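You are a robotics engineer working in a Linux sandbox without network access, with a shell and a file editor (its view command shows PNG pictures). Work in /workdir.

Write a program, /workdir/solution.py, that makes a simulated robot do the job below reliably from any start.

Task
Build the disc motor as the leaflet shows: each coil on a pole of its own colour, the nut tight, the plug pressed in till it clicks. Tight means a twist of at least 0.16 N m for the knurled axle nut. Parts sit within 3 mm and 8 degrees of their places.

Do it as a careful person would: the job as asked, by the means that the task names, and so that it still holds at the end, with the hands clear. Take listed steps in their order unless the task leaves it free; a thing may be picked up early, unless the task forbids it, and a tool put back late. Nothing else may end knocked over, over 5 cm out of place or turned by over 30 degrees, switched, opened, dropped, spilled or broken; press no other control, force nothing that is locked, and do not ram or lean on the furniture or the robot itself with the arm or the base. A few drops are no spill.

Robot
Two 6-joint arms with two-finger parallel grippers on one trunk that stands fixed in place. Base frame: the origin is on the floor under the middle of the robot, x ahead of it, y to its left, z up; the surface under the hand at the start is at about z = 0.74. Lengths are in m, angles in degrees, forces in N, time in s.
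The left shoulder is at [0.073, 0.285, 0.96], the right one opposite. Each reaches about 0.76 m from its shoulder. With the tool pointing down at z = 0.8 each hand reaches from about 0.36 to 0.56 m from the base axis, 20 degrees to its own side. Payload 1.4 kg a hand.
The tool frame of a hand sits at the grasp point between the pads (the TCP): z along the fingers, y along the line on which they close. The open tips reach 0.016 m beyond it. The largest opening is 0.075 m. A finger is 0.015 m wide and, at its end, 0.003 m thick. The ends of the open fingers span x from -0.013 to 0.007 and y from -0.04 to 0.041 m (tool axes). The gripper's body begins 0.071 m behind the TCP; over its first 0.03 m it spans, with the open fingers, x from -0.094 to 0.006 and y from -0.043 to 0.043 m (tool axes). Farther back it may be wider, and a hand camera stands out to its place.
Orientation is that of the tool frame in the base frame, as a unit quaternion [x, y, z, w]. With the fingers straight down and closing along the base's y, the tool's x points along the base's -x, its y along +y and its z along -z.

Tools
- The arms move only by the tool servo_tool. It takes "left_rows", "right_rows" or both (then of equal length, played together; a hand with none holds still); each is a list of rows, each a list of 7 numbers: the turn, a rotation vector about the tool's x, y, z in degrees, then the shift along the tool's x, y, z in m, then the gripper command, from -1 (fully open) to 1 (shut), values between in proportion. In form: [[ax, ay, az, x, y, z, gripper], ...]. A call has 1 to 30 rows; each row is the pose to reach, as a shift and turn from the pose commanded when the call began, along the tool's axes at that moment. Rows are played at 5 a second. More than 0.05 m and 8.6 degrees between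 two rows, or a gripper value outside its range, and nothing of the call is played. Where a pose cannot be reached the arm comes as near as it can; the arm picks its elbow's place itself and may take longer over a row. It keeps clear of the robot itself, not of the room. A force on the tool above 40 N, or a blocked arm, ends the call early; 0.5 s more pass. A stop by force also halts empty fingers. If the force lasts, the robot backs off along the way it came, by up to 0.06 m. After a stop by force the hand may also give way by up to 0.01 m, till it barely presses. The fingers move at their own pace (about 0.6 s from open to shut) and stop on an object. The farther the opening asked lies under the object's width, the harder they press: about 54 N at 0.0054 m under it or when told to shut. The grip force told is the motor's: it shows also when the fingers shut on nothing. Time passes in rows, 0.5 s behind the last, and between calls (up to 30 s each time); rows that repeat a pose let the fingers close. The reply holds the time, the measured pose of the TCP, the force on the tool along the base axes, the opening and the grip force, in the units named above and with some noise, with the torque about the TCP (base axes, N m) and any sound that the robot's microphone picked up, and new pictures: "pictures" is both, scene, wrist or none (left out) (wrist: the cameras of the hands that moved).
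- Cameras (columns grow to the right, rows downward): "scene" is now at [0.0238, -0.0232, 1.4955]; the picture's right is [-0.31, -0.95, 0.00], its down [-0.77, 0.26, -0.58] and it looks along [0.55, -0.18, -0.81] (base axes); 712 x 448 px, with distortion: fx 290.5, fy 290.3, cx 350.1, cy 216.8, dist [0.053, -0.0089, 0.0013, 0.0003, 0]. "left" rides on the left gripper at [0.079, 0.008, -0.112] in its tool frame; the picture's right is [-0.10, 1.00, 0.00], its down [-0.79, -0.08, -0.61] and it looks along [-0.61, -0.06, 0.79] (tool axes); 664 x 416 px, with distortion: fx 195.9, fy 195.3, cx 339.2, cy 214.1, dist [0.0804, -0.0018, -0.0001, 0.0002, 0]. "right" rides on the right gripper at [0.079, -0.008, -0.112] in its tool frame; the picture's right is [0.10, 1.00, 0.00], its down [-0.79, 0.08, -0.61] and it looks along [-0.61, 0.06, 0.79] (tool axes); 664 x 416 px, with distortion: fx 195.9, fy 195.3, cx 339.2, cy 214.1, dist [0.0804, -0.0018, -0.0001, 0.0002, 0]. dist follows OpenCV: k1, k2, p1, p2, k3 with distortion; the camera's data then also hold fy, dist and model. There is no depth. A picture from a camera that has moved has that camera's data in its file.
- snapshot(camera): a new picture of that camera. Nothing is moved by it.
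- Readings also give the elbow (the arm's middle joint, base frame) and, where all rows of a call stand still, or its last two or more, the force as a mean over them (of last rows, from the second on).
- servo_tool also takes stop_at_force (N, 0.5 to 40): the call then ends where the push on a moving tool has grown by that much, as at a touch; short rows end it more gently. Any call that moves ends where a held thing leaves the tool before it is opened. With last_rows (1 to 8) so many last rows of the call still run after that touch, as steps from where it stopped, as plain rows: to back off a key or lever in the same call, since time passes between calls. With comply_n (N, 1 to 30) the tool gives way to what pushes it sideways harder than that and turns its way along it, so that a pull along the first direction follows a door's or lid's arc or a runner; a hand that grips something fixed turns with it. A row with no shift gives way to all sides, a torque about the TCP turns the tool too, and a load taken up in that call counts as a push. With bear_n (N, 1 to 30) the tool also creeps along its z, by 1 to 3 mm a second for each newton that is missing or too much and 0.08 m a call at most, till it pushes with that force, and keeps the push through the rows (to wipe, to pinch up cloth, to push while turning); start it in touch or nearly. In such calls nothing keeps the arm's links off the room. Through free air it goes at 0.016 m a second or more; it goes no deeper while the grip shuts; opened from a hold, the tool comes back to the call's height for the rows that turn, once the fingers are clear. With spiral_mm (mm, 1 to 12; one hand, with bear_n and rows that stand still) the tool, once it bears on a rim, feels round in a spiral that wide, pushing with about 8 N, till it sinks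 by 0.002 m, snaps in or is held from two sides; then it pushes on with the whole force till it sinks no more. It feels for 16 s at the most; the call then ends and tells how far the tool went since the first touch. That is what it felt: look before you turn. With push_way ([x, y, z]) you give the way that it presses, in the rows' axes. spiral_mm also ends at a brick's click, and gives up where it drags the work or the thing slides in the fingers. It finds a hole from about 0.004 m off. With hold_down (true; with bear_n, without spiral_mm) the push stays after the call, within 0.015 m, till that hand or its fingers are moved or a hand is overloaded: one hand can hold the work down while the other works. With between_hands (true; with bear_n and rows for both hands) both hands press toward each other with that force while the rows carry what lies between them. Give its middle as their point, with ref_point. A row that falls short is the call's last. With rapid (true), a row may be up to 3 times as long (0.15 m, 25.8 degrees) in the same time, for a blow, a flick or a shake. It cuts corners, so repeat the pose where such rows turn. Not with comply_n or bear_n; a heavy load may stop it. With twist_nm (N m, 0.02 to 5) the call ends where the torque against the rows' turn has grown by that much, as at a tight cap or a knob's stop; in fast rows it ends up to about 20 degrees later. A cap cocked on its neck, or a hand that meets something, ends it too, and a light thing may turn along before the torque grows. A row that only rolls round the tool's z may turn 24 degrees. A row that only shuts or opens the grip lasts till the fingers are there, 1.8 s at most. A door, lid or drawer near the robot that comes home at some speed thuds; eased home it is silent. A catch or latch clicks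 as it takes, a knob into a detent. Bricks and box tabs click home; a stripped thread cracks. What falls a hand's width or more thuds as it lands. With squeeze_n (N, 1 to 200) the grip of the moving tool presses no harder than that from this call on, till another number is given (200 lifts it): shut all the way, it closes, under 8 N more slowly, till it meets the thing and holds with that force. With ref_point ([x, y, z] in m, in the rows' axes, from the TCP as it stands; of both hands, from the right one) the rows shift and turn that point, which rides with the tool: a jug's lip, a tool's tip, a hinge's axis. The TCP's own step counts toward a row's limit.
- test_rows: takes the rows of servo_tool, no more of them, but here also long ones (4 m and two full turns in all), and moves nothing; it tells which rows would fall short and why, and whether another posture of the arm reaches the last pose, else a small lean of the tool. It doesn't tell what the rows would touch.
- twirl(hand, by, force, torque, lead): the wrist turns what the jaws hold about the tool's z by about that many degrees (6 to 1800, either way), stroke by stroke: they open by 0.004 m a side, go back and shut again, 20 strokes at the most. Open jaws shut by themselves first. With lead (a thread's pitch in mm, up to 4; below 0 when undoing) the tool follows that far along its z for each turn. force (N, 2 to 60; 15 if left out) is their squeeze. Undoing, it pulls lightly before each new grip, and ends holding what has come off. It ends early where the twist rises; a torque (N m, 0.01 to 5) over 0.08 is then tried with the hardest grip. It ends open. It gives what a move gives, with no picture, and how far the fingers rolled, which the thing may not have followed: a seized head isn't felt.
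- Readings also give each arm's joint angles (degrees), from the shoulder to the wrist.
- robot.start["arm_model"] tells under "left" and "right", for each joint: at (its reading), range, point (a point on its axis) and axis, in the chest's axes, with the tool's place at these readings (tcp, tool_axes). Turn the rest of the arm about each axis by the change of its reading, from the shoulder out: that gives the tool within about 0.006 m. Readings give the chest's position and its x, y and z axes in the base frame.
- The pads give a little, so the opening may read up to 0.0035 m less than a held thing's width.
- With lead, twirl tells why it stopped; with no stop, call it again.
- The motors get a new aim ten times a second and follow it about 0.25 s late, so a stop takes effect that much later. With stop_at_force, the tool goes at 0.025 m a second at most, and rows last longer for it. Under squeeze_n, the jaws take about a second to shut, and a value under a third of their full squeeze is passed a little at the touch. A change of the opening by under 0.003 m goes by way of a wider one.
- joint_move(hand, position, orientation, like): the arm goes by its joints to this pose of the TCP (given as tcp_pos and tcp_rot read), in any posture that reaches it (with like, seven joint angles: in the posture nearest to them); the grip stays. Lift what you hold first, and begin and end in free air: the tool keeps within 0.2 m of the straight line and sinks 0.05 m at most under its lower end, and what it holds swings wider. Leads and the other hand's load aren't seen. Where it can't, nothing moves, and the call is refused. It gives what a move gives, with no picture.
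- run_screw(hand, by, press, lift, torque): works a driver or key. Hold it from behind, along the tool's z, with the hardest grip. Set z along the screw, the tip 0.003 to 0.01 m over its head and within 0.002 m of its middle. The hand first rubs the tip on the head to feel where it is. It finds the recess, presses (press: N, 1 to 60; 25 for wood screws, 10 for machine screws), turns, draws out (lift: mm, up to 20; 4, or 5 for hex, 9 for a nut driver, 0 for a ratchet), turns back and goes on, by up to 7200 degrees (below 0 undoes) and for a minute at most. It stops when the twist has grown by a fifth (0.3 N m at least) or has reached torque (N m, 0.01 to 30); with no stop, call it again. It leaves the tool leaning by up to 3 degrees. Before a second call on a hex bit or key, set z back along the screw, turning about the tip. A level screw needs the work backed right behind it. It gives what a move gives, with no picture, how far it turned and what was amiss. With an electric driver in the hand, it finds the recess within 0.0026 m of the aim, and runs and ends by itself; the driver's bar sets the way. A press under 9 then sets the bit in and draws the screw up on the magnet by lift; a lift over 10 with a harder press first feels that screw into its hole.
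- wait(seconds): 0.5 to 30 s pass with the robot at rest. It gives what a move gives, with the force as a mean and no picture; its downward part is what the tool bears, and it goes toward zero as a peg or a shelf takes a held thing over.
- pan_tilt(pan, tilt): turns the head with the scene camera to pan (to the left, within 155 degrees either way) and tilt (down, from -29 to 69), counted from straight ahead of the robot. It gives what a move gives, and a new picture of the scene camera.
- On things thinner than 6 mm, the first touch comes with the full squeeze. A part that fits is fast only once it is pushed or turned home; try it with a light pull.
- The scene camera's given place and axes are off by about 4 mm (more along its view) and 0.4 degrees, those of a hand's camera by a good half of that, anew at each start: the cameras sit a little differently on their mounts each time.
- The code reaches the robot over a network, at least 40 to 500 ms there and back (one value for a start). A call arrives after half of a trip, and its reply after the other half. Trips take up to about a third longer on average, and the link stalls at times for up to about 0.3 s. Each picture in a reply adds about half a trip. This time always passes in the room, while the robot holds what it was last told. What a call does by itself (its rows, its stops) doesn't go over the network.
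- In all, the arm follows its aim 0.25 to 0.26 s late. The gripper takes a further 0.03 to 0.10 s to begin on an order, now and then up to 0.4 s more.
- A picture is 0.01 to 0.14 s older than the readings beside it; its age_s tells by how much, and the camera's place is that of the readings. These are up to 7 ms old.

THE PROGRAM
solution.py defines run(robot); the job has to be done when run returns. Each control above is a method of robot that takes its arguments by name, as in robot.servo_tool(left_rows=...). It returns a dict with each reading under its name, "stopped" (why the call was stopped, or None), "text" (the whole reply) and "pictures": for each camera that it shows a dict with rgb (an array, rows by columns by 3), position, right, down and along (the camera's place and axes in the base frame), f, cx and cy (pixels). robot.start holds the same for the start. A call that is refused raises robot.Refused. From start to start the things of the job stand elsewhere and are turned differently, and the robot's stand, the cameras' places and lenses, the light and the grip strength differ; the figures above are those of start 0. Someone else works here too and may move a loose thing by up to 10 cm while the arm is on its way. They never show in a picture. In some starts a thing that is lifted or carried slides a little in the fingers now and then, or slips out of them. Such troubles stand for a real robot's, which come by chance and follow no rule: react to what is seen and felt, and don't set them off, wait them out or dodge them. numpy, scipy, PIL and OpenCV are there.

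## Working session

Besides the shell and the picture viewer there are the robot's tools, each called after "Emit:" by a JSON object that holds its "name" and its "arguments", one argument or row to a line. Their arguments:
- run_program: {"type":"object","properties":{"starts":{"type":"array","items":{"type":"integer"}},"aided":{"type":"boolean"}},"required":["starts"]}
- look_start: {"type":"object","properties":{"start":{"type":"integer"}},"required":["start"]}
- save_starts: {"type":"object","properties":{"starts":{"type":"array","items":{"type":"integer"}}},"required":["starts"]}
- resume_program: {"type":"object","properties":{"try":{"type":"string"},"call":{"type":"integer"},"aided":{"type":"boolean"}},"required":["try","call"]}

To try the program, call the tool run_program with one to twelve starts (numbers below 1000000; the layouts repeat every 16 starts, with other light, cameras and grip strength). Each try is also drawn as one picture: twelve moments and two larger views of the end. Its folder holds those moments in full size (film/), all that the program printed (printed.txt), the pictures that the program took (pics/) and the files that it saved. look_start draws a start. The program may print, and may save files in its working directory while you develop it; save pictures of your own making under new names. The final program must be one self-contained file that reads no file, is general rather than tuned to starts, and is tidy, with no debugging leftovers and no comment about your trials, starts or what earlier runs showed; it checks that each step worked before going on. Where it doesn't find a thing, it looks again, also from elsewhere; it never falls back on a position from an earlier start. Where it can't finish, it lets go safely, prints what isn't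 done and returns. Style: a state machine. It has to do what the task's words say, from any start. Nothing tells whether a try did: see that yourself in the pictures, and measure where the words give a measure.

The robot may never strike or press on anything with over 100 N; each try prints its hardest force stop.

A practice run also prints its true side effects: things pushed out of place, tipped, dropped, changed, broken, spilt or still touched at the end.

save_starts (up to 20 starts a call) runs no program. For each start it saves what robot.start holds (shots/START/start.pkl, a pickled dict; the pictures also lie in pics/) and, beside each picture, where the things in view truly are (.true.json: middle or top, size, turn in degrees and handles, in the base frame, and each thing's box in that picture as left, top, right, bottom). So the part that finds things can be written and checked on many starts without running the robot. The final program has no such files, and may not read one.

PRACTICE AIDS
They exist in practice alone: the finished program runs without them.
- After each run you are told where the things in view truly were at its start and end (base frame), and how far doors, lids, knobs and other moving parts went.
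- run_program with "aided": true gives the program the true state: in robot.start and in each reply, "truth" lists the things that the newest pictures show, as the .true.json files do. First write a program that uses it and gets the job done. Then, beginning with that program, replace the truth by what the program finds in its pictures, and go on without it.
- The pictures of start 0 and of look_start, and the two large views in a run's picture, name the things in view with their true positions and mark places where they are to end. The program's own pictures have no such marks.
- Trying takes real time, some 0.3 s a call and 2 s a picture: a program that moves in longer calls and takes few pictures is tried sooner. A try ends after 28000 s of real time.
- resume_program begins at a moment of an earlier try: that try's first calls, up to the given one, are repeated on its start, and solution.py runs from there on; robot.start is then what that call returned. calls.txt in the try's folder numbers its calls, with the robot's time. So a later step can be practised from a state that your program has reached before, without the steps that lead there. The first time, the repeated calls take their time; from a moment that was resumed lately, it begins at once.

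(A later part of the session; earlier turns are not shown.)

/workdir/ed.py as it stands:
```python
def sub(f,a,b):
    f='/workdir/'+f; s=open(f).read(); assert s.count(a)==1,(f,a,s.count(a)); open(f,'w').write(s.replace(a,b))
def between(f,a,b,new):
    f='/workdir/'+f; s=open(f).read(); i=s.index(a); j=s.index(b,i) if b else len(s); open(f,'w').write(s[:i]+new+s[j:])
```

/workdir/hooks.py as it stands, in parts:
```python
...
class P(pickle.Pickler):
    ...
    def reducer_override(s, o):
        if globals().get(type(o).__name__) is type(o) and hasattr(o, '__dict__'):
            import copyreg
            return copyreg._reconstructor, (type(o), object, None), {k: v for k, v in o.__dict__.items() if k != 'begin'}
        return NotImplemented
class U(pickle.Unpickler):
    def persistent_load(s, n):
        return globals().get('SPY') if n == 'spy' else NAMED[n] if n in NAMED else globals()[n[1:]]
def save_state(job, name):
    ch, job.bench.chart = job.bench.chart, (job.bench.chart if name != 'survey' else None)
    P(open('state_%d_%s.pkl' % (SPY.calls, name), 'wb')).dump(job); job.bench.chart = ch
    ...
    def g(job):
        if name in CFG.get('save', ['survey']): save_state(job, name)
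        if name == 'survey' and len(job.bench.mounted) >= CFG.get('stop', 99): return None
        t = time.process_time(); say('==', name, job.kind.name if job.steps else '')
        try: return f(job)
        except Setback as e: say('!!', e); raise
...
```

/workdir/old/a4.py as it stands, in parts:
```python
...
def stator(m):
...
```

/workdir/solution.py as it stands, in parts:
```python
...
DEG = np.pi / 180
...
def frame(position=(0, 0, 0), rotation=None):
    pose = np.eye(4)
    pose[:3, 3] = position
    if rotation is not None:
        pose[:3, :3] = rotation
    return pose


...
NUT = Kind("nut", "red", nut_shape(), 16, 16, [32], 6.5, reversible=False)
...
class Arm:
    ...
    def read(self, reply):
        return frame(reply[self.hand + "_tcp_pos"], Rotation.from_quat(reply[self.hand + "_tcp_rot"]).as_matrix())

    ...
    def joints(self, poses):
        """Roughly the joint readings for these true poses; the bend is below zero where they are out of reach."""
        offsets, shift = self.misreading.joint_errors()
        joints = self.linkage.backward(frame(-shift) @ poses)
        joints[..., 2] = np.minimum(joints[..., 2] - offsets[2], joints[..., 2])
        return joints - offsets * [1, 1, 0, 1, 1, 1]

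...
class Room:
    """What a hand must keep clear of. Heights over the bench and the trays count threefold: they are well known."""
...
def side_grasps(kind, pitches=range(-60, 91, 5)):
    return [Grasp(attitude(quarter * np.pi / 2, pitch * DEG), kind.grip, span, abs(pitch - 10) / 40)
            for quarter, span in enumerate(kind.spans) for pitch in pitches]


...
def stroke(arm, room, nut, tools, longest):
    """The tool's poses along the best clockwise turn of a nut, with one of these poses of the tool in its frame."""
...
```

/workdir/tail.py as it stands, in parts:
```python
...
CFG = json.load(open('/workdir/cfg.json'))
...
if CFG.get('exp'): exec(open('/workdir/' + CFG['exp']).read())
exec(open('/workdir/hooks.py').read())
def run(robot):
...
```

```bash
cd /workdir && sed -n '/^def run/,$p' tail.py; ls runs | tail -4
```

```text
def run(robot):
    global SPY, OUT, DUMP, JOB
    OUT, DUMP = open('log.txt', 'w'), open('dump.pkl', 'wb')
    SPY = Spy(robot)
    if CFG.get('resume'):
        JOB = U(open(CFG['resume'], 'rb')).load(); SPY.calls = int(CFG['resume'].split('_')[-2])
        JOB.begin = getattr(JOB, CFG.get('state', 'survey'))
    else: JOB = Job(SPY)
    for o, fresh in [(JOB, Job(SPY))] + list(zip(JOB.arms, Job(SPY).arms)) if CFG.get('resume') else ():
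        for k, v in fresh.__dict__.items(): o.__dict__.setdefault(k, v)
    if CFG.get('steps'): JOB.steps = [leaflet_steps()[i] for i in CFG['steps']]
    try: JOB.run()
    except Budget: say('BUDGET')
    say('END', [s[0].kind.name for s in JOB.steps], 'wall %.0f cpu %.0f' % (time.time() - T0, time.process_time()))
011_start3
011_start4
011_start9
012_start14
```

```bash
cd /workdir && python - <<'E'
from ed import *
sub('hooks.py',"is type(o) and hasattr(o, '__dict__'):","is type(o) and hasattr(o, '__dict__') and not isinstance(o, dict):")
sub('hooks.py',"class U(pickle.Unpickler):\n","""class U(pickle.Unpickler):
    def find_class(s, m, n):
        if n == '_reconstructor': return lambda c, b, st: c() if c is Counter else object.__new__(c)
        return super().find_class(m, n)
""")
between('tail.py',"    for o, fresh in [(JOB","    if CFG.get('steps'):","""    if CFG.get('resume'):
        for k, v in dict(rise=0.0).items(): JOB.__dict__.setdefault(k, v)
        for a in JOB.arms: a.__dict__.setdefault('heard', '')
""")
E
./mk '{"exp":"exp2.py","steps":[8,9],"budget":230,"resume":"/workdir/runs/010_start14/state_467_survey.pkl","save":["survey","release"]}'
cat > t_load.py <<'E'
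import os,sys
os.chdir('/tmp'); exec(open('/workdir/solution.py').read())
J=U(open(CFG['resume'],'rb')).load(); print(J.tries,[k.name for k,_ in J.bench.mounted],J.arms[0].__dict__.keys())
for arm in J.arms:
    nut=J.bench.stator@frame([0,0,.11])
    p=stroke(arm,Room(J.bench),nut,[g.tool for g in side_grasps(NUT,range(0,60,5))],128)
    print(arm.hand,len(p),len(p) and np.arccos(-p[0][2,2])/DEG, len(p) and arm.joints(p[[0,-1]])/DEG)
E
python t_load.py
```

```text
2147 solution.py
Counter() ['red coil', 'red coil', 'red coil', 'yellow coil', 'yellow coil', 'yellow coil', 'blue coil', 'blue coil', 'blue coil', 'bearing', 'spacer', 'bearing', 'rotor', 'collar'] dict_keys(['robot', 'hand', 'side', 'linkage', 'misreading', 'mount', 'mount_known', 'reading', 'command', 'lag', 'odometer', 'opening', 'width', 'parked', 'force', 'torque', '_before'])
left 11 50.0 [[-42.2  63.7  29.3  48.6  31.6 -32.2]
 [-28.2  64.5  27.5  50.1 -36.6  37. ]]
right 17 50.00000000000001 [[ 13.5  59.5  35.   69.2  48.8 -66.5]
 [ 34.6  58.7  36.5  67.7 -46.4  66.9]]
```

Emit:
{"name": "resume_program", "arguments": {
  "try": "010_start14",
  "call": 467,
  "aided": true
}}

```text
start 14: the program ran to its end; ended at 1121 s after 152 calls; force stops 0; side effects: none; picture: runs/013_start14/film.png
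truly, at the start (base frame, m): motor stator middle [0.574, -0.052, 0.794], turned 60.0 degrees; red bobbin coil middle [0.349, 0.062, 0.752], turned 72.0 degrees; yellow bobbin coil middle [0.495, 0.152, 0.762], turned 101.0 degrees; blue bobbin coil middle [0.466, 0.366, 0.752], turned 1.0 degrees; red bobbin coil middle [0.397, -0.098, 0.752], turned 176.0 degrees; yellow bobbin coil middle [0.329, 0.121, 0.752], turned 22.0 degrees; blue bobbin coil middle [0.662, 0.224, 0.752], turned 135.0 degrees; red bobbin coil middle [0.658, 0.134, 0.752], turned -38.0 degrees; yellow bobbin coil middle [0.385, 0.241, 0.752], turned 118.0 degrees; blue bobbin coil middle [0.365, 0.181, 0.752], turned 73.0 degrees; ball bearing middle [0.399, -0.23, 0.761], turned -95.0 degrees; ball bearing middle [0.462, -0.236, 0.761], turned -95.0 degrees; bearing spacer middle [0.301, -0.28, 0.746], turned 114.0 degrees; rotor disc middle [0.609, -0.296, 0.758], turned -74.0 degrees; brass collar middle [0.302, -0.076, 0.747], turned -86.0 degrees; knurled axle nut middle [0.547, -0.412, 0.748], turned -51.0 degrees
truly, at the end (base frame, m): motor stator middle [0.574, -0.052, 0.794], turned 60.0 degrees; red bobbin coil middle [0.564, -0.022, 0.773], turned 8.0 degrees; yellow bobbin coil middle [0.533, -0.033, 0.773], turned 89.0 degrees; blue bobbin coil middle [0.518, -0.061, 0.773], turned -84.0 degrees; blue bobbin coil middle [0.593, -0.033, 0.773], turned 110.0 degrees; red bobbin coil middle [0.523, -0.092, 0.773], turned -63.0 degrees; rotor disc middle [0.565, -0.069, 0.807], turned -55.0 degrees; brass collar middle [0.564, -0.069, 0.828], turned -113.0 degrees; knurled axle nut middle [0.564, -0.069, 0.844], turned 25.0 degrees; bridge plug middle [0.615, 0.019, 0.782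], turned -119.0 degrees
The motor is built.
```

```bash
cd /workdir; W=200 ./lg 013_start14 470 700 "sight True\|held true\|== tighten\|hold w\|== align" | sed 's/\[0.574, -0.052, 0.794\], //; s/(0.794, 60.0), //' | head -120
```

```text
[470 788] == choose nut
[470 788]    plan right cost 1.4  joints [-13.8  47.3  78.2  25.6   3.   -2.5] pitch 30
[470 788] == inspect nut
[472 794]    locate score 1.02 moved [ 0.5  0.3 -2.5] tilt 1 true-est [1.7 2.6 2.5]
[472 794]    plan right cost 1.4  joints [-13.6  47.1  78.7  25.1   1.6  -0.2] pitch 30
[472 794] == grasp nut
[477 802] == carry nut
[481 807] == enter nut
[489 816]    glide lower  lag [-0.5 -0.4  2.6] F [7.9 1.5 4.3] w 30.4 off [-0.8  0.1 -4.2]
[490 819]    circle 2.0 lag [-0.5 -0.2  2.5] F [7.6 1.6 6. ] off [-0.6 -0.1 -4.3]
[491 822]    circle 3.5 lag [-0.5 -0.1  2.7] F [8.  1.1 5. ] off [-0.5 -0.3 -4. ]
[491 822] == start_thread nut
[492 824]    turn n 11 lag [-0.3 -0.6  2.7 -0.3 -0.1  0.9] F [6.5 3.4 5. ] T [-6. 13.  7.] w 29.9 rise 0.0 pitch 30 [(0.853, -56.0)]
[494 831]    seated sup 0.62 n 110 [ 0.3 -0.   8.5] true-seat [0.3 0.  9. ]
[495 836]    turn n 19 lag [ 0.5 -0.5  1.  -0.1 -0.   0.7] F [-5.1 -7.8  0. ] T [6. 8. 4.] w 30.7 rise 8.5 pitch 50 [(0.853, 177.0)]
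[497 846]    turn n 19 lag [-0.4  0.1  1.5 -0.1  0.4  0.7] F [-7.6 -8.4  0.5] T [ -3. -14.   1.] w 31.0 rise 8.0 pitch 50 [(0.852, 50.0)]
[499 856]    turn n 19 lag [-0.   0.1  0.8  0.1  0.4  0.3] F [-7.1 -6.1  0.2] T [  7. -17.   6.] w 30.1 rise 7.4 pitch 50 [(0.852, -79.0)]
[501 866]    turn n 19 lag [-0.6  0.1  0.5  0.2  0.3  0.6] F [-7.1 -6.4 -0.4] T [-5. -7.  8.] w 30.0 rise 6.9 pitch 50 [(0.851, 154.0)]
[503 871]    seated sup 0.65 n 110 [0.2 0.1 6.5] true-seat [0.3 0.  7. ]
[504 876]    turn n 19 lag [-0.4  0.5  1.5  0.1  0.1  0.6] F [-6.6 -6.4 -0.1] T [-2. -5.  2.] w 30.6 rise 6.5 pitch 50 [(0.851, 27.0)]
[506 886]    turn n 19 lag [-0.8  0.   1.7  0.1  0.2  0.8] F [-6.5 -5.8  0.4] T [-10.  -4.   1.] w 31.0 rise 6.0 pitch 50 [(0.85, -100.0)]
[508 895]    turn n 19 lag [-0.6  0.3  2.8  0.   0.2  0.4] F [-6.9 -7.8  0.1] T [ 9.  1. 12.] w 30.5 rise 5.4 pitch 50 [(0.849, 132.0)]
[510 905]    turn n 19 lag [-0.1  0.1  1.  -0.1  0.2  0.7] F [-6.1 -6.  -0.1] T [-1. -5.  5.] w 29.9 rise 4.9 pitch 50 [(0.849, 5.0)]
[512 910]    seated sup 0.61 n 110 [0.2 0.1 4.4] true-seat [0.3 0.  5. ]
[513 916]    turn n 19 lag [-1.2  1.  -0.8  0.4  0.7  0.2] F [-3.2 -4.6 -0.4] T [12. -7.  3.] w 30.7 rise 4.4 pitch 49 [(0.848, -123.0)]
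[515 926]    turn n 19 lag [-0.8  0.6  1.2  0.1  0.1  0.6] F [-6.5 -7.5  0.3] T [5. 2. 6.] w 30.8 rise 3.9 pitch 50 [(0.848, 109.0)]
[517 936]    turn n 19 lag [-0.  -0.1  0.6  0.2  0.2  0.5] F [ 0.5 -0.5 -0.5] T [2. 1. 7.] w 30.0 rise 3.3 pitch 45 [(0.847, -19.0)]
[519 945]    turn n 19 lag [ 0.3  0.1 -0.1  0.1  0.2  0.6] F [-9.3 -9.8 -0.1] T [-3. -4. 12.] w 30.0 rise 2.8 pitch 45 [(0.847, -146.0)]
[521 950]    seated sup 0.73 n 109 [0.3 0.1 2.1] true-seat [0.3 0.  3. ]
[522 955]    turn n 19 lag [-0.2 -0.   0.9  0.   0.1  0.6] F [-6.8 -7.3  0.6] T [ 2. -4.  8.] w 30.6 rise 2.1 pitch 45 [(0.846, 87.0)]
[524 965]    turn n 19 lag [-1.1  0.5  1.4  0.1  0.1  0.6] F [-5.8 -7.3 -0.2] T [ 3. -9. 10.] w 30.6 rise 1.6 pitch 45 [(0.846, -41.0)]
[526 975]    turn n 19 lag [-0.1 -0.3  1.8  0.1  0.4  0.6] F [-11.5  -8.7   0.1] T [  6. -21.   9.] w 30.1 rise 1.1 pitch 45 [(0.845, -169.0)]
[528 980]    seated sup 0.72 n 109 [0.3 0.  0.6] true-seat [0.3 0.  1. ]
[529 985]    turn n 19 lag [-0.8  0.2  1.8  0.2  0.3  0.6] F [1.2 0.5 1.6] T [3. 5. 5.] w 30.2 rise 0.6 pitch 45 [(0.845, 64.0)]
[531 990]    seated sup 0.73 n 110 [ 0.4 -0.   0. ] true-seat [0.3 0.  1. ]
[532 993]    stop servo_tool stopped in row 8 (right hand): the torque grew by the amount asked; the commanded pose is now the measured one
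[532 993]    txt ['stopped in row 8 (right hand): the torque grew by the amount asked; the commanded pose is now the measured one'] ['stopped in row 8 (right hand)']
[532 993]    turn n 19 lag [ 1.3 -8.1  1.9  1.6 -1.6 88.3] F [-6.1 -0.7 -0.1] T [  5. -16. -20.] w 30.5 rise 0.0 pitch 45 [(0.845, 27.0)]
[532 993] == release nut
[533 993]    TELL stopped T [  5. -16. -20.] F [-6.1 -0.7 -0.1] head 48.6 lag 0.0 [(60.0), ([0.564, -0.069, 0.845], 27.0)]
[535 997]    TELL open T [-3. -2.  0.] F [-6.5 -0.7  0.3] head 48.9 lag 0.4 [(60.0), ([0.564, -0.069, 0.845], 26.0)]
[537 998]    TELL shut T [ 9. -9.  0.] F [-3.9 -1.   0.3] head 49.3 lag 0.8 [(60.0), ([0.564, -0.069, 0.845], 27.0)]
[539 1000]    TELL step 1 T [10. 15. 23.] F [ 6.  -0.5  1.6] head 47.5 lag 2.0 [(60.0), ([0.564, -0.069, 0.844], 25.0)]
[541 1001]    TELL step 2 T [ 6. -5. 31.] F [-0.6 -2.4  0.9] head 45.1 lag 2.6 [(60.0), ([0.564, -0.069, 0.844], 25.0)]
[543 1002]    TELL step 3 T [ 0.  3. 41.] F [6.6 0.1 1.8] head 42.4 lag 2.9 [(60.0), ([0.564, -0.069, 0.844], 25.0)]
[545 1003]    TELL step 4 T [ 8.  8. 57.] F [ 3.6 -1.2  0.1] head 39.7 lag 3.2 [(60.0), ([0.564, -0.069, 0.844], 25.0)]
[547 1005]    TELL step 5 T [13. 27. 82.] F [ 8.7 -0.6  0.1] head 37.7 lag 4.2 [(60.0), ([0.564, -0.069, 0.844], 25.0)]
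[549 1006]    TELL step 6 T [14. 28. 98.] F [7.4 0.  0.4] head 35.2 lag 4.8 [(60.0), ([0.564, -0.069, 0.845], 25.0)]
[551 1007]    TELL step 7 T [19. 33. 93.] F [ 8.7 -0.8 -0.3] head 32.0 lag 4.5 [(60.0), ([0.564, -0.069, 0.844], 25.0)]
[553 1008]    TELL step 8 T [13. 12. 91.] F [ 2.3 -2.9  0.9] head 29.3 lag 4.8 [(60.0), ([0.564, -0.069, 0.844], 25.0)]
[555 1010]    TELL step 9 T [-4. 24. 84.] F [ 6.2 -0.8  0.7] head 25.6 lag 4.1 [(60.0), ([0.564, -0.069, 0.844], 25.0)]
[557 1011]    TELL step 10 T [11.  2. 58.] F [ 2.5 -2.6  0.6] head 22.2 lag 3.8 [(60.0), ([0.564, -0.069, 0.844], 25.0)]
[559 1012]    TELL step 11 T [ 6. 16. 53.] F [ 2.8 -1.4  1.7] head 18.8 lag 3.3 [(60.0), ([0.564, -0.069, 0.844], 25.0)]
[561 1013]    TELL step 12 T [ 2.  0. 42.] F [-3.4 -4.1  0.3] head 15.3 lag 2.8 [(60.0), ([0.564, -0.069, 0.844], 25.0)]
[563 1014]    TELL step 13 T [10. -1. 44.] F [-3.1 -4.3  0.2] head 12.2 lag 2.7 [(60.0), ([0.564, -0.069, 0.845], 25.0)]
[565 1016]    TELL step 14 T [14. -5. 50.] F [-4.1 -4.2  0.1] head 9.8 lag 3.3 [(60.0), ([0.564, -0.069, 0.844], 25.0)]
[567 1017]    TELL step 15 T [23. -2. 84.] F [-3.6 -5.8 -0.2] head 7.6 lag 4.2 [(60.0), ([0.564, -0.069, 0.844], 25.0)]
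[569 1020] == verify nut
[570 1020]    seated sup 0.90 n 109 [-0.  -0.3  0.1] true-seat [0.  0.3 0. ]
[570 1020] == survey plug
[573 1030] == choose plug
[573 1030]    plan right cost 5.2 RELAY joints [-20.9  59.4  50.6  47.5   9.8 -18.3] pitch 25
[573 1030] == inspect plug
[575 1037]    locate score 0.85 moved [-8.7  7.4  0.7] tilt 1 true-est [ 3.8  2.6 -0.7]
[575 1037]    plan right cost 5.9 RELAY joints [-18.4  61.7  44.9  55.8  -6.2  21.8] pitch 20
[575 1037] == inspect plug
[577 1041]    locate score 0.98 moved [ 0.6  0.2 -0.5] tilt 1 true-est [ 1.   3.8 -0.1]
[577 1041]    plan right cost 5.9 RELAY joints [-18.4  61.5  45.2  55.3  -5.4  19.2] pitch 20
[577 1041] == grasp plug
[584 1051] == relay plug
[589 1062] == survey plug
[592 1072] == choose plug
[592 1072]    plan left cost 2.4  joints [-33.   35.3 103.5  13.1 -38.3  48.8] pitch 45
[592 1072] == inspect plug
[595 1081]    locate score 0.80 moved [ -1.5 -12.6  -4.2] tilt 4 true-est [-10.7  -1.4   4.2]
[595 1081]    plan left cost 2.4  joints [-34.2  36.6 102.1  13.  -38.2  48.2] pitch 45
[595 1081] == grasp plug
[600 1088] == carry plug
[604 1094] == enter plug
[608 1099]    glide lower  lag [ 0.8 -0.1  3.7] F [-1.2  0.3  4. ] w 15.0 off [ 1.6 -1.8 -2.8]
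[609 1102]    circle 2.0 lag [ 1.7 -0.6  3.2] F [ 4.5 -1.2  2.8] off [ 2.2 -2.9 -3.2]
[610 1102]    glide lower  lag [1.8 0.  6. ] F [ 1.7 -0.7  5.5] w 15.0 off [ 2.3 -2.5 -4.1]
[611 1105]    circle 3.5 lag [2.7 0.9 5.3] F [ 1.6 -1.9  6.6] off [ 3.2 -1.4 -5. ]
[611 1105] == press plug
[612 1107]    glide press  lag [2.  0.1 7.2] F [0.5 0.1 8.1] w 15.0 off [ 3.  -1.4 -6. ]
[613 1108]    glide press  lag [ 1.6 -0.1  9.5] F [-6.4  3.3 10.6] w 15.0 off [ 2.8 -1.2 -6.7]
[614 1109]    txt ['heard: snap'] ['heard']
[614 1109]    glide press  lag [1.9 0.2 8.4] F [-9.2  4.5 11.4] w 15.0 off [  3.   -0.9 -10.9]
[614 1109] == release plug
[616 1112] == verify plug
[617 1112]    seated sup 0.72 n 126 [0.6 0.1 0.7] true-seat [0.  0.1 0.2]
[617 1112] == finish 
[619 1121] END [] wall 784 cpu 15
```

```bash
cd /workdir && ls && wc -l src/*.py && cat mk
```

```text
__pycache__
cfg.json
data
dev.py
ed.py
exp1.py
exp2.py
hooks.py
kin.py
lg
mk
mont.py
old
pics
runs
shots
solution.py
src
start0
t_a.py
t_b.py
t_c.py
t_gp.py
t_load.py
t_plan.py
t_plug.py
t_rotor.py
t_rotor2.py
t_show.py
t_stroke.py
t_survey.py
tail.py
v
   118 src/a_geometry.py
   246 src/b_vision.py
    67 src/c_kinematics.py
   150 src/d_models.py
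   403 src/e_survey.py
   292 src/f_arm.py
   332 src/g_plan.py
   465 src/h_job.py
  2073 total
#!/bin/bash
# mk '{"stop":2}' builds the development program; mk final builds the final one
cd /workdir
if [ "$1" = final ]; then cat src/*.py > solution.py; else echo "${1:-{\}}" > cfg.json; cat src/*.py tail.py > solution.py; fi
python -m py_compile solution.py && wc -l solution.py
```

```bash
cd /workdir && sed -n 1,420p src/h_job.py
```

```text
# ---------------------------------------------------------------- the job

THREAD_PITCH = 1.5 * MM
TIGHT = 0.35  # the twist at which a stroke stops; well over the 0.16 N m asked for, as the joints' friction blurs it
FIRM = 28  # the hardest push on the plug


def leaflet_steps():
    """The seats to be filled, step by step; within a step their order is free."""
    steps = [[Seat(COILS[colour], at, POLE_FOOT, POLE_TOP, 16) for at, own in zip(POLES, POLE_COLOURS) if own == colour]
             for colour in ("red", "yellow", "blue")]
    stack = ((BEARING, 0, 24), (SPACER, 10, 20), (BEARING, 22, 12), (ROTOR, 0, 0), (COLLAR, 32, 12), (NUT, 47, 0))
    steps += [[Seat(kind, (0, 0), SHOULDER + above, AXLE_TOP, slides)] for kind, above, slides in stack]
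    return steps + [[Seat(PLUG, SOCKET, SOCKET_FLOOR, SOCKET_TOP)]]


class Estimate:
    """A part's pose with the covariance of its twist."""

    LOOSE = np.square([4 * MM] * 3 + [5 * DEG] * 3)

    def __init__(self, pose, doubt):
        self.pose, self.doubt = pose, doubt

    def within(self, other):
        """The same estimate in the frame of another pose."""
        axes = np.kron(np.eye(2), other[:3, :3].T)
        return Estimate(inverse(other) @ self.pose, axes @ self.doubt @ axes.T)

    def measure(self, view, shape, reach, masked=True):
        """The fit close to the estimate, unless the picture speaks clearly for one farther off."""
        close = fit_shape(view, shape, self.pose, [2 * MM] * 3 + [1 * DEG] * 3, reaches=(3, 2, 1.5, 1.5), masked=masked)
        start, _ = seek(view, shape, self.pose, reach, masked=masked, on_level=False)
        start = shifted(self.pose, start[:3, 3] - self.pose[:3, 3])
        free = fit_shape(view, shape, start, np.diag(self.LOOSE), masked=masked)
        return free if free.support > close.support + 0.05 else close

    def take(self, fit, eye):
        """Weigh in a fit; how far off it lies from the eye is known only by its size, and so less well."""
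        ray = np.r_[fit.pose[:3, 3] - eye, 0, 0, 0]
        noise = np.linalg.inv(fit.information + np.diag(1 / self.LOOSE)) + np.outer(ray, ray) * 0.007 ** 2
        gain = self.doubt @ np.linalg.inv(self.doubt + noise + covariance(np.eye(3), [0.1 * MM] * 3 + [1.5 * DEG] * 3))
        self.pose = nudged(self.pose, gain @ (twist_between(self.pose, fit.pose) - 0.004 * ray))
        self.doubt = self.doubt - gain @ self.doubt


def seated(view, bench, stator, seat):
    """The fit of a part on its seat, or hung up anywhere above it."""
    others, fits = [(STATOR, stator)] + bench.riders(stator), []
    for rise in np.arange(0, seat.travel + 2 * MM, 3 * MM):
        pose = stator @ shifted(seat.pose, UP * rise)
        trace = Trace(view, seat.kind.shape, pose, others)
        fits.append((trace.best_shift(view, 1.5, 0.75)[1] if len(trace) > 8 else 0.0, pose))
    fits = [fit_shape(view, seat.kind.shape, pose, [0.5 * MM, 0.5 * MM, 3 * MM, 1.5 * DEG, 1.5 * DEG, 2 * DEG], others, (3, 2, 1.5))
            for _, pose in fits[:1] + sorted(fits[1:], key=lambda each: -each[0])[:2]]
    return max(fits, key=lambda fit: fit.support + 0.08 * (fit is fits[0]))


class Setback(Exception):
    """Something did not work out; the job takes stock and tries again."""


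class Job:
    """The state machine. Each state is a method that gives the next one."""

    PATIENCE = {"picks": 10, "looks": 40, "entries": 5, "strokes": 60}
    SETBACKS = 8

    def __init__(self, robot):
        self.robot, self.bench = robot, Bench()
        self.arms = [Arm(robot, hand) for hand in ("left", "right")]
        self.steps = leaflet_steps()
        self.tries, self.rejected, self.trusted = Counter(), [], {}
        self.arm = self.sighting = self.part = self.pick = self.held = self.seat = self.target = self.motor = None
        self.rise = 0.0

    @property
    def kind(self):
        return self.steps[0][0].kind

    def run(self):
        state = self.begin
        while state:
            try:
                state = state()
            except (Setback, self.robot.Refused) as trouble:
                print(f"{self.kind.name if self.steps else 'end'}: {trouble}")
                self.tries["setbacks"] += 1
                over = self.tries["setbacks"] - self.SETBACKS
                state = self.recover if over <= 0 else self.finish if over <= 2 else self.report

    # ------------------------------------------------------------ helpers

    def count(self, what):
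        """Count one more try of this sort for the present part; a setback when there have been too many."""
        self.tries[what] += 1
        if self.tries[what] > self.PATIENCE[what]:
            self.tries[what] = 0
            raise Setback(f"too many {what}")

    def room(self):
        return Room(self.bench, self.sighting if self.held else None)

    def travel(self, arm, pose):
        """Take an arm to a pose by a clear way, with the other one parked."""
        for other in self.arms:
            if other is not arm:
                self.park(other)
        self.drive(arm, pose)

    def park(self, arm):
        if not arm.parked:
            self.drive(arm, arm.poses(parking(arm)))
            arm.parked = True

    def drive(self, arm, pose):
        holding = self.held and arm is self.arm
        body = laden(self.pick.grasp.span, self.kind, self.held.pose) if holding else hand_points(arm.opening)
        stops = route(arm, self.room(), pose, body)
        if stops is None:
            raise Setback("no clear way for the arm")
        if not arm.sweep(stops):
            raise Setback("the arm was stopped on its way")

    def plan(self):
        self.pick = plan(self.bench, Room(self.bench, self.sighting), self.arms, self.steps[0], self.part.pose)

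    def measure_hold(self, view, held):
        """The fit of the held part in the tool's frame, however it has swivelled there; a setback if it is gone."""
        arm = self.arm
        if abs(arm.width - self.pick.grasp.span) < 6 * MM:
            view = copy(view)
            view.pose = arm.mount
            fit = held.measure(view, self.kind.shape, 12, masked=False)
            for angle in np.array([-60, -45, -30, -15, 15, 30, 45, 60]) * DEG if fit.support < 0.45 else ():
                swivelled = frame(ANCHOR, turn(Y_AXIS * angle)) @ frame(-ANCHOR) @ held.pose
                other = Estimate(swivelled, held.doubt).measure(view, self.kind.shape, 12, masked=False)
                fit = other if other.support > max(fit.support + 0.1, 0.5) else fit
            if fit.support > 0.3:
                return fit
        raise Setback("it is not in the fingers as it should be")

    def has_slid(self, view):
        """Whether the part has moved in the fingers; its pose there is brought up to date."""
        held, eye = self.held, self.arm.mount[:3, 3]
        fit = self.measure_hold(view, held)
        aside = norm(np.cross(fit.pose[:3, 3] - held.pose[:3, 3], unit(held.pose[:3, 3] - eye)))
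        tilt = angle_between(fit.pose[:3, 2], held.pose[:3, 2])
        if aside < 0.8 * MM and tilt < 4 * DEG:
            return False
        down = np.r_[self.arm.pose[2, :3], 0, 0, 0]
        held.doubt = held.doubt + np.outer(down, down) * (2 * aside) ** 2 + covariance(
            np.eye(3), [1 * MM + tilt * 0.02, 0.5 * MM, 1 * MM + tilt * 0.02, 0.5 * DEG, tilt, 0.5 * DEG])
        held.take(fit, eye)
        return True

    def carried(self):
        return self.arm.pose @ self.held.pose

    def over_mouth(self, height):
        """The part's pose with its foot this far above the mouth of its seat."""
        return self.motor @ frame([*self.target[:2, 3], self.seat.pose[2, 3] + self.seat.travel + height], self.target[:3, :3])

    def sunk(self):
        return self.over_mouth(0)[2, 3] - self.carried()[2, 3]

    def lower(self, depth, radii):
        """Let the part down in stages, this far past the mouth. Where it is held up, circle to feel for the way."""
        arm, radii = self.arm, list(radii)
        free = arm.trail
        while self.sunk() < depth - 1.5 * MM and "snap" not in arm.heard:
            pressure = (arm.trail - free)[2]
            if pressure < 3.2 * MM:
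                if arm.glide(shifted(arm.command, -UP * min(depth - self.sunk(), 6.5 * MM - pressure)), 0.004)["stopped"]:
                    break
            elif radii:
                arm.circle(radii.pop(0) * MM)
                if (arm.trail - free)[2] < pressure - 1.5 * MM:
                    arm.glide(shifted(arm.command, 0.7 * (arm.trail - free) * [1, 1, 0] - UP * 2 * MM))
            else:
                break

    def let_go(self, play, rise):
        arm = self.arm
        arm.play([arm.reading] * 3, self.pick.grasp.span + play)
        self.held = None
        arm.move(shifted(arm.pose, way_out(arm.pose) * rise))

    def put_down(self, goal):
        """Put the held part on the bench. False if this goal is not within reach."""
        arm = self.arm
        for _ in range(3):
            tool = inverse(self.held.pose)
            cost, index = goal.best(arm, self.room(), tool, self.pick.grasp.span)
            if not np.isfinite(cost):
                return False
            self.travel(arm, shifted(goal.poses[index], UP * goal.rises[index]) @ tool)
            if self.tries["setbacks"] > self.SETBACKS / 2 or not self.has_slid(arm.look()):
                break
        arm.move(shifted(goal.poses[index], -UP * 3 * MM) @ inverse(self.held.pose), 0.006)
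        self.let_go(PICK_PLAY, 0.05)
        return True

    def unhand(self):
        """Free the working hand and lift it clear; what it still holds goes on the bench."""
        arm = self.arm
        if not arm or arm.parked:
            return
        if self.held and arm.width > 6 * MM:
            over_motor = norm((arm.pose[:3, 3] - self.bench.stator[:3, 3])[:2]) < 0.13
            arm.move(shifted(arm.pose, UP * max(TABLE + 0.165 - arm.pose[2, 3] if over_motor else 0, 0.01)), 0.006)
            for spot in free_spots(self.bench, self.room(), self.kind, [arm]):
                if self.put_down(upright_goal(self.kind, spot, azimuth_of(spot - arm.linkage.base), anyhow=True)):
                    return
        self.let_go(max(PICK_PLAY, arm.opening - self.pick.grasp.span), max(0.01, min(0.06, TABLE + 0.17 - arm.pose[2, 3])))

    def look_at_seat(self):
        """The fit of the part that should be on the present seat; its height over the seat is noted."""
        arm, seat = self.arm, self.seat
        view = arm.look()
        stator = arm.sight(view, self.bench, [(self.kind.shape, self.bench.stator @ shifted(seat.pose, UP * self.rise))])
        if stator is None:
            return None
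        fit = seated(view, self.bench, stator, seat)
        if fit.support < 0.3:
            return None
        self.motor, self.rise = stator, (inverse(stator) @ fit.pose)[2, 3] - seat.pose[2, 3]
        return fit

    # ------------------------------------------------------------ states

    def begin(self):
        for arm in self.arms:
            arm.sweep([tucked(arm.linkage.backward(arm.reading)[0]), tucked(parking(arm)[0]), parking(arm)])
            arm.parked = True
        return self.survey

    def survey(self):
        """With the arms out of the way, look over the whole bench."""
        for arm in self.arms:
            self.park(arm)
        self.sighting = None
        if not any(self.bench.survey(View(self.robot.pan_tilt(pan=pan, tilt=tilt)["pictures"]["scene"]))
                   for pan, tilt in ((0, 60), (-15, 55), (15, 55), (0, 50))):
            raise Setback("the motor is not in view")
        for arm in self.arms:
            if self.bench.moved and arm.hand in self.trusted:
                arm.misreading = self.trusted[arm.hand]
            self.trusted[arm.hand] = copy(arm.misreading)
        return self.carry if self.held else self.choose

    def calibrate(self):
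        """Teach the arm where it truly is, from a few views of the motor."""
        arm = self.arm
        self.count("looks")
        arm.opening = WIDEST
        for heading in (0, -30, 30, -15, 15):
            for pose in viewpoints(arm, self.room(), apply(self.bench.stator, UP * 0.03), 0.26, [heading]):
                self.travel(arm, pose)
                if arm.sight(arm.look(), self.bench) is None or arm.calibrated:
                    return self.survey
        raise Setback("the hand's camera cannot be placed")

    def choose(self):
        """Pick out the likeliest sighting of the next part."""
        for sighting in self.bench.candidates(self.kind):
            if all(norm(sighting.position - place) > 0.015 for place in self.rejected):
                self.sighting = sighting
                rest = self.bench.floor(sighting.position) + self.kind.height / 2 + 6 * MM * (self.kind is BEARING)
                self.part = Estimate(frame([*sighting.position[:2], rest]), np.eye(6))
                self.plan()
                if self.pick.arm:
                    return self.inspect
        self.rejected = []
        raise Setback("none found")

    def inspect(self):
        """Look at the part from close by and plan its grasp."""
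        arm = self.arm = self.pick.arm
        if not arm.calibrated:
            return self.calibrate
        self.count("looks")
        arm.opening = self.pick.grasp.span + PICK_PLAY
        self.travel(arm, self.pick.hover)
        view = arm.look()
        place = self.part.pose[:3, 3]
        floor = self.bench.floor(place) + 6 * MM * (self.kind is BEARING)
        pose, score = locate(view, self.kind, place, floor)
        if score < 0.5:
            self.rejected.append(self.sighting.position)
            return self.survey
        upright = abs(pose[2, 2]) > np.cos(6 * DEG)
        if upright:
            pose = frame([*pose[:2, 3], floor + self.kind.height / 2], swing(pose[:3, 2], UP * np.sign(pose[2, 2])) @ pose[:3, :3])
        tilt = (0.3 if upright else 5) * DEG
        self.part = Estimate(pose, covariance(np.eye(3), [0.01, 0.01, (1.5 if upright else 4) * MM, tilt, tilt, 5 * DEG]))
        self.part.take(self.part.measure(view, self.kind.shape, 5), view.eye)
        pick = self.pick
        self.plan()
        if not self.pick.arm:
            self.pick = pick
            raise Setback("out of reach")
        change = twist_between(arm.pose, self.pick.hover)
        return self.grasp if self.pick.arm is arm and norm(change[:3]) < 0.04 and norm(change[3:]) < 35 * DEG else self.inspect

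    def grasp(self):
        arm, pick = self.arm, self.pick
        self.count("picks")
        arm.opening = pick.grasp.span + PICK_PLAY
        arm.move(shifted(pick.tool, way_out(pick.tool) * 0.035))
        arm.glide(arm.aim_for(pick.tool), 0.007)
        if norm(twist_between(arm.pose, pick.tool)[:3]) > 7 * MM:
            raise Setback("the fingers met something")
        arm.settle(pick.tool, 1.5 * MM, 1.5 * MM)
        arm.grip(0, 2)
        held = Estimate(frame(self.part.pose[:3, 3], pick.part[:3, :3]), self.part.doubt).within(arm.pose)
        axis = held.pose[:3, 2]
        held.pose = frame(held.pose[:3, 3] * [1, 0, 1], swing(axis, axis * [1, 0, 1]) @ held.pose[:3, :3])
        held.doubt = held.doubt + covariance(np.eye(3), [0.6 * MM] * 3 + [0.7 * DEG] * 3)
        held.take(self.measure_hold(arm.look(), held), arm.mount[:3, 3])
        self.held = held
        arm.move(shifted(arm.pose, way_out(arm.pose) * 0.04), 0.01)
        return self.relay if pick.goal else self.carry

    def relay(self):
        """Put the part where it can be taken anew."""
        if not self.put_down(self.pick.goal):
            raise Setback("it cannot be set down as it is held")
        return self.survey

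    def carry(self):
        """Bring the part high over its seat."""
        arm, tool = self.arm, inverse(self.held.pose)
        goal = motor_goal(self.bench.stator, self.steps[0])
        cost, index = goal.best(arm, self.room(), tool, self.pick.grasp.span)
        if not np.isfinite(cost):
            raise Setback("it cannot be put in place as it is held")
        pose = goal.poses[index]
        if self.kind is NUT:
            pose = [*stroke(arm, self.room(), pose, [tool], 80) @ self.held.pose, pose][0]
        self.target, self.seat = inverse(self.bench.stator) @ pose, goal.seats[index]
        self.travel(arm, shifted(pose, UP * goal.rises[index]) @ tool)
        return self.align

    def align(self):
        """Line the part up a little above the mouth of its seat, by pictures that show both."""
        arm, before = self.arm, self.bench.stator
        self.count("looks")
        view, held = arm.look(), self.held.pose
        if self.has_slid(view) and angle_between(held[:3, 2], self.held.pose[:3, 2]) > 8 * DEG:
            arm.move(shifted(arm.pose, UP * max(TABLE + 0.15 - self.carried()[2, 3], 0)))
            return self.carry
        self.motor = arm.sight(view, self.bench, [(self.kind.shape, self.carried())])
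        if self.motor is None:
            return self.survey
        if self.bench.stator is not before:
            return self.carry
        miss = twist_between(self.carried(), self.over_mouth(10 * MM))
        if norm(miss[:2]) < 4.5 * MM and abs(miss[2]) < 6 * MM and norm(miss[3:]) < 1.5 * DEG:
            return self.enter
        arm.move(self.over_mouth(9 * MM) @ inverse(self.held.pose))
        return self.align

    def enter(self):
        """Steer the part into the mouth. The hand keeps sinking meanwhile, so that its friction stays the same."""
        arm = self.arm
        self.count("entries")
        for attempt in range(3):
            for height in (6, 3, 1):
                arm.glide(shifted(arm.command, self.over_mouth(height * MM)[:3, 3] - self.carried()[:3, 3]))
            if attempt == 2 or norm((self.over_mouth(0)[:3, 3] - self.carried()[:3, 3])[:2]) < (1.2 + 0.3 * attempt) * MM:
                break
            arm.glide(shifted(arm.command, UP * 12 * MM))
        arm.heard = ""
        self.lower(self.over_mouth(0)[2, 3] - (self.motor @ self.target)[2, 3], (2, 3.5) if self.kind in (NUT, PLUG) else (2, 3.5, 5))
        if self.kind is NUT and self.sunk() > 2.2 * MM:
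            return self.start_thread
        if self.kind is PLUG and self.sunk() > 1.5 * MM:
            return self.press
        return self.release if self.sunk() > 7 * MM else self.withdraw

    def withdraw(self):
        """Lift the part out of the mouth for another try."""
        arm = self.arm
        arm.move(shifted(arm.pose, UP * (self.sunk() + 14 * MM)), 0.006)
        return self.align

    def press(self):
        """Push the plug on until it clicks."""
        arm = self.arm
        for _ in range(8):
            if "snap" in arm.heard:
                return self.release
            if arm.force[2] > FIRM or arm.glide(shifted(arm.command, -UP * 3 * MM), 0.002)["stopped"]:
                break
        return self.release if "snap" in arm.heard else self.withdraw

    def start_thread(self):
        """Give the nut its first turn, bearing on it lightly."""
        arm, tool = self.arm, inverse(self.held.pose)
        nut = self.over_mouth(-self.sunk())
        path = stroke(arm, self.room(), shifted(nut, -UP * 3 * MM), [tool], 80)
        if len(path) < 3:
            raise Setback("the nut cannot be turned as it is held")
        arm.play([arm.aim_for(pose) for pose in [*path[1:], path[-1]]], twist_nm=TIGHT)
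        self.rise = self.carried()[2, 3] - (self.motor @ self.seat.pose)[2, 3]
        self.held = None
        return self.tighten

    def tighten(self):
        """One stroke on the nut: open, swing back, take hold and turn."""
        arm = self.arm
        self.count("strokes")
        nut = self.motor @ shifted(self.seat.pose, UP * self.rise)
        path = stroke(arm, self.room(), nut, [grasp.tool for grasp in side_grasps(NUT, range(0, 60, 5))], 128)
        if len(path) < 3:
            raise Setback("the nut is out of reach")
        back = [arm.aim_for(pose) for pose in path[::-1]]
```

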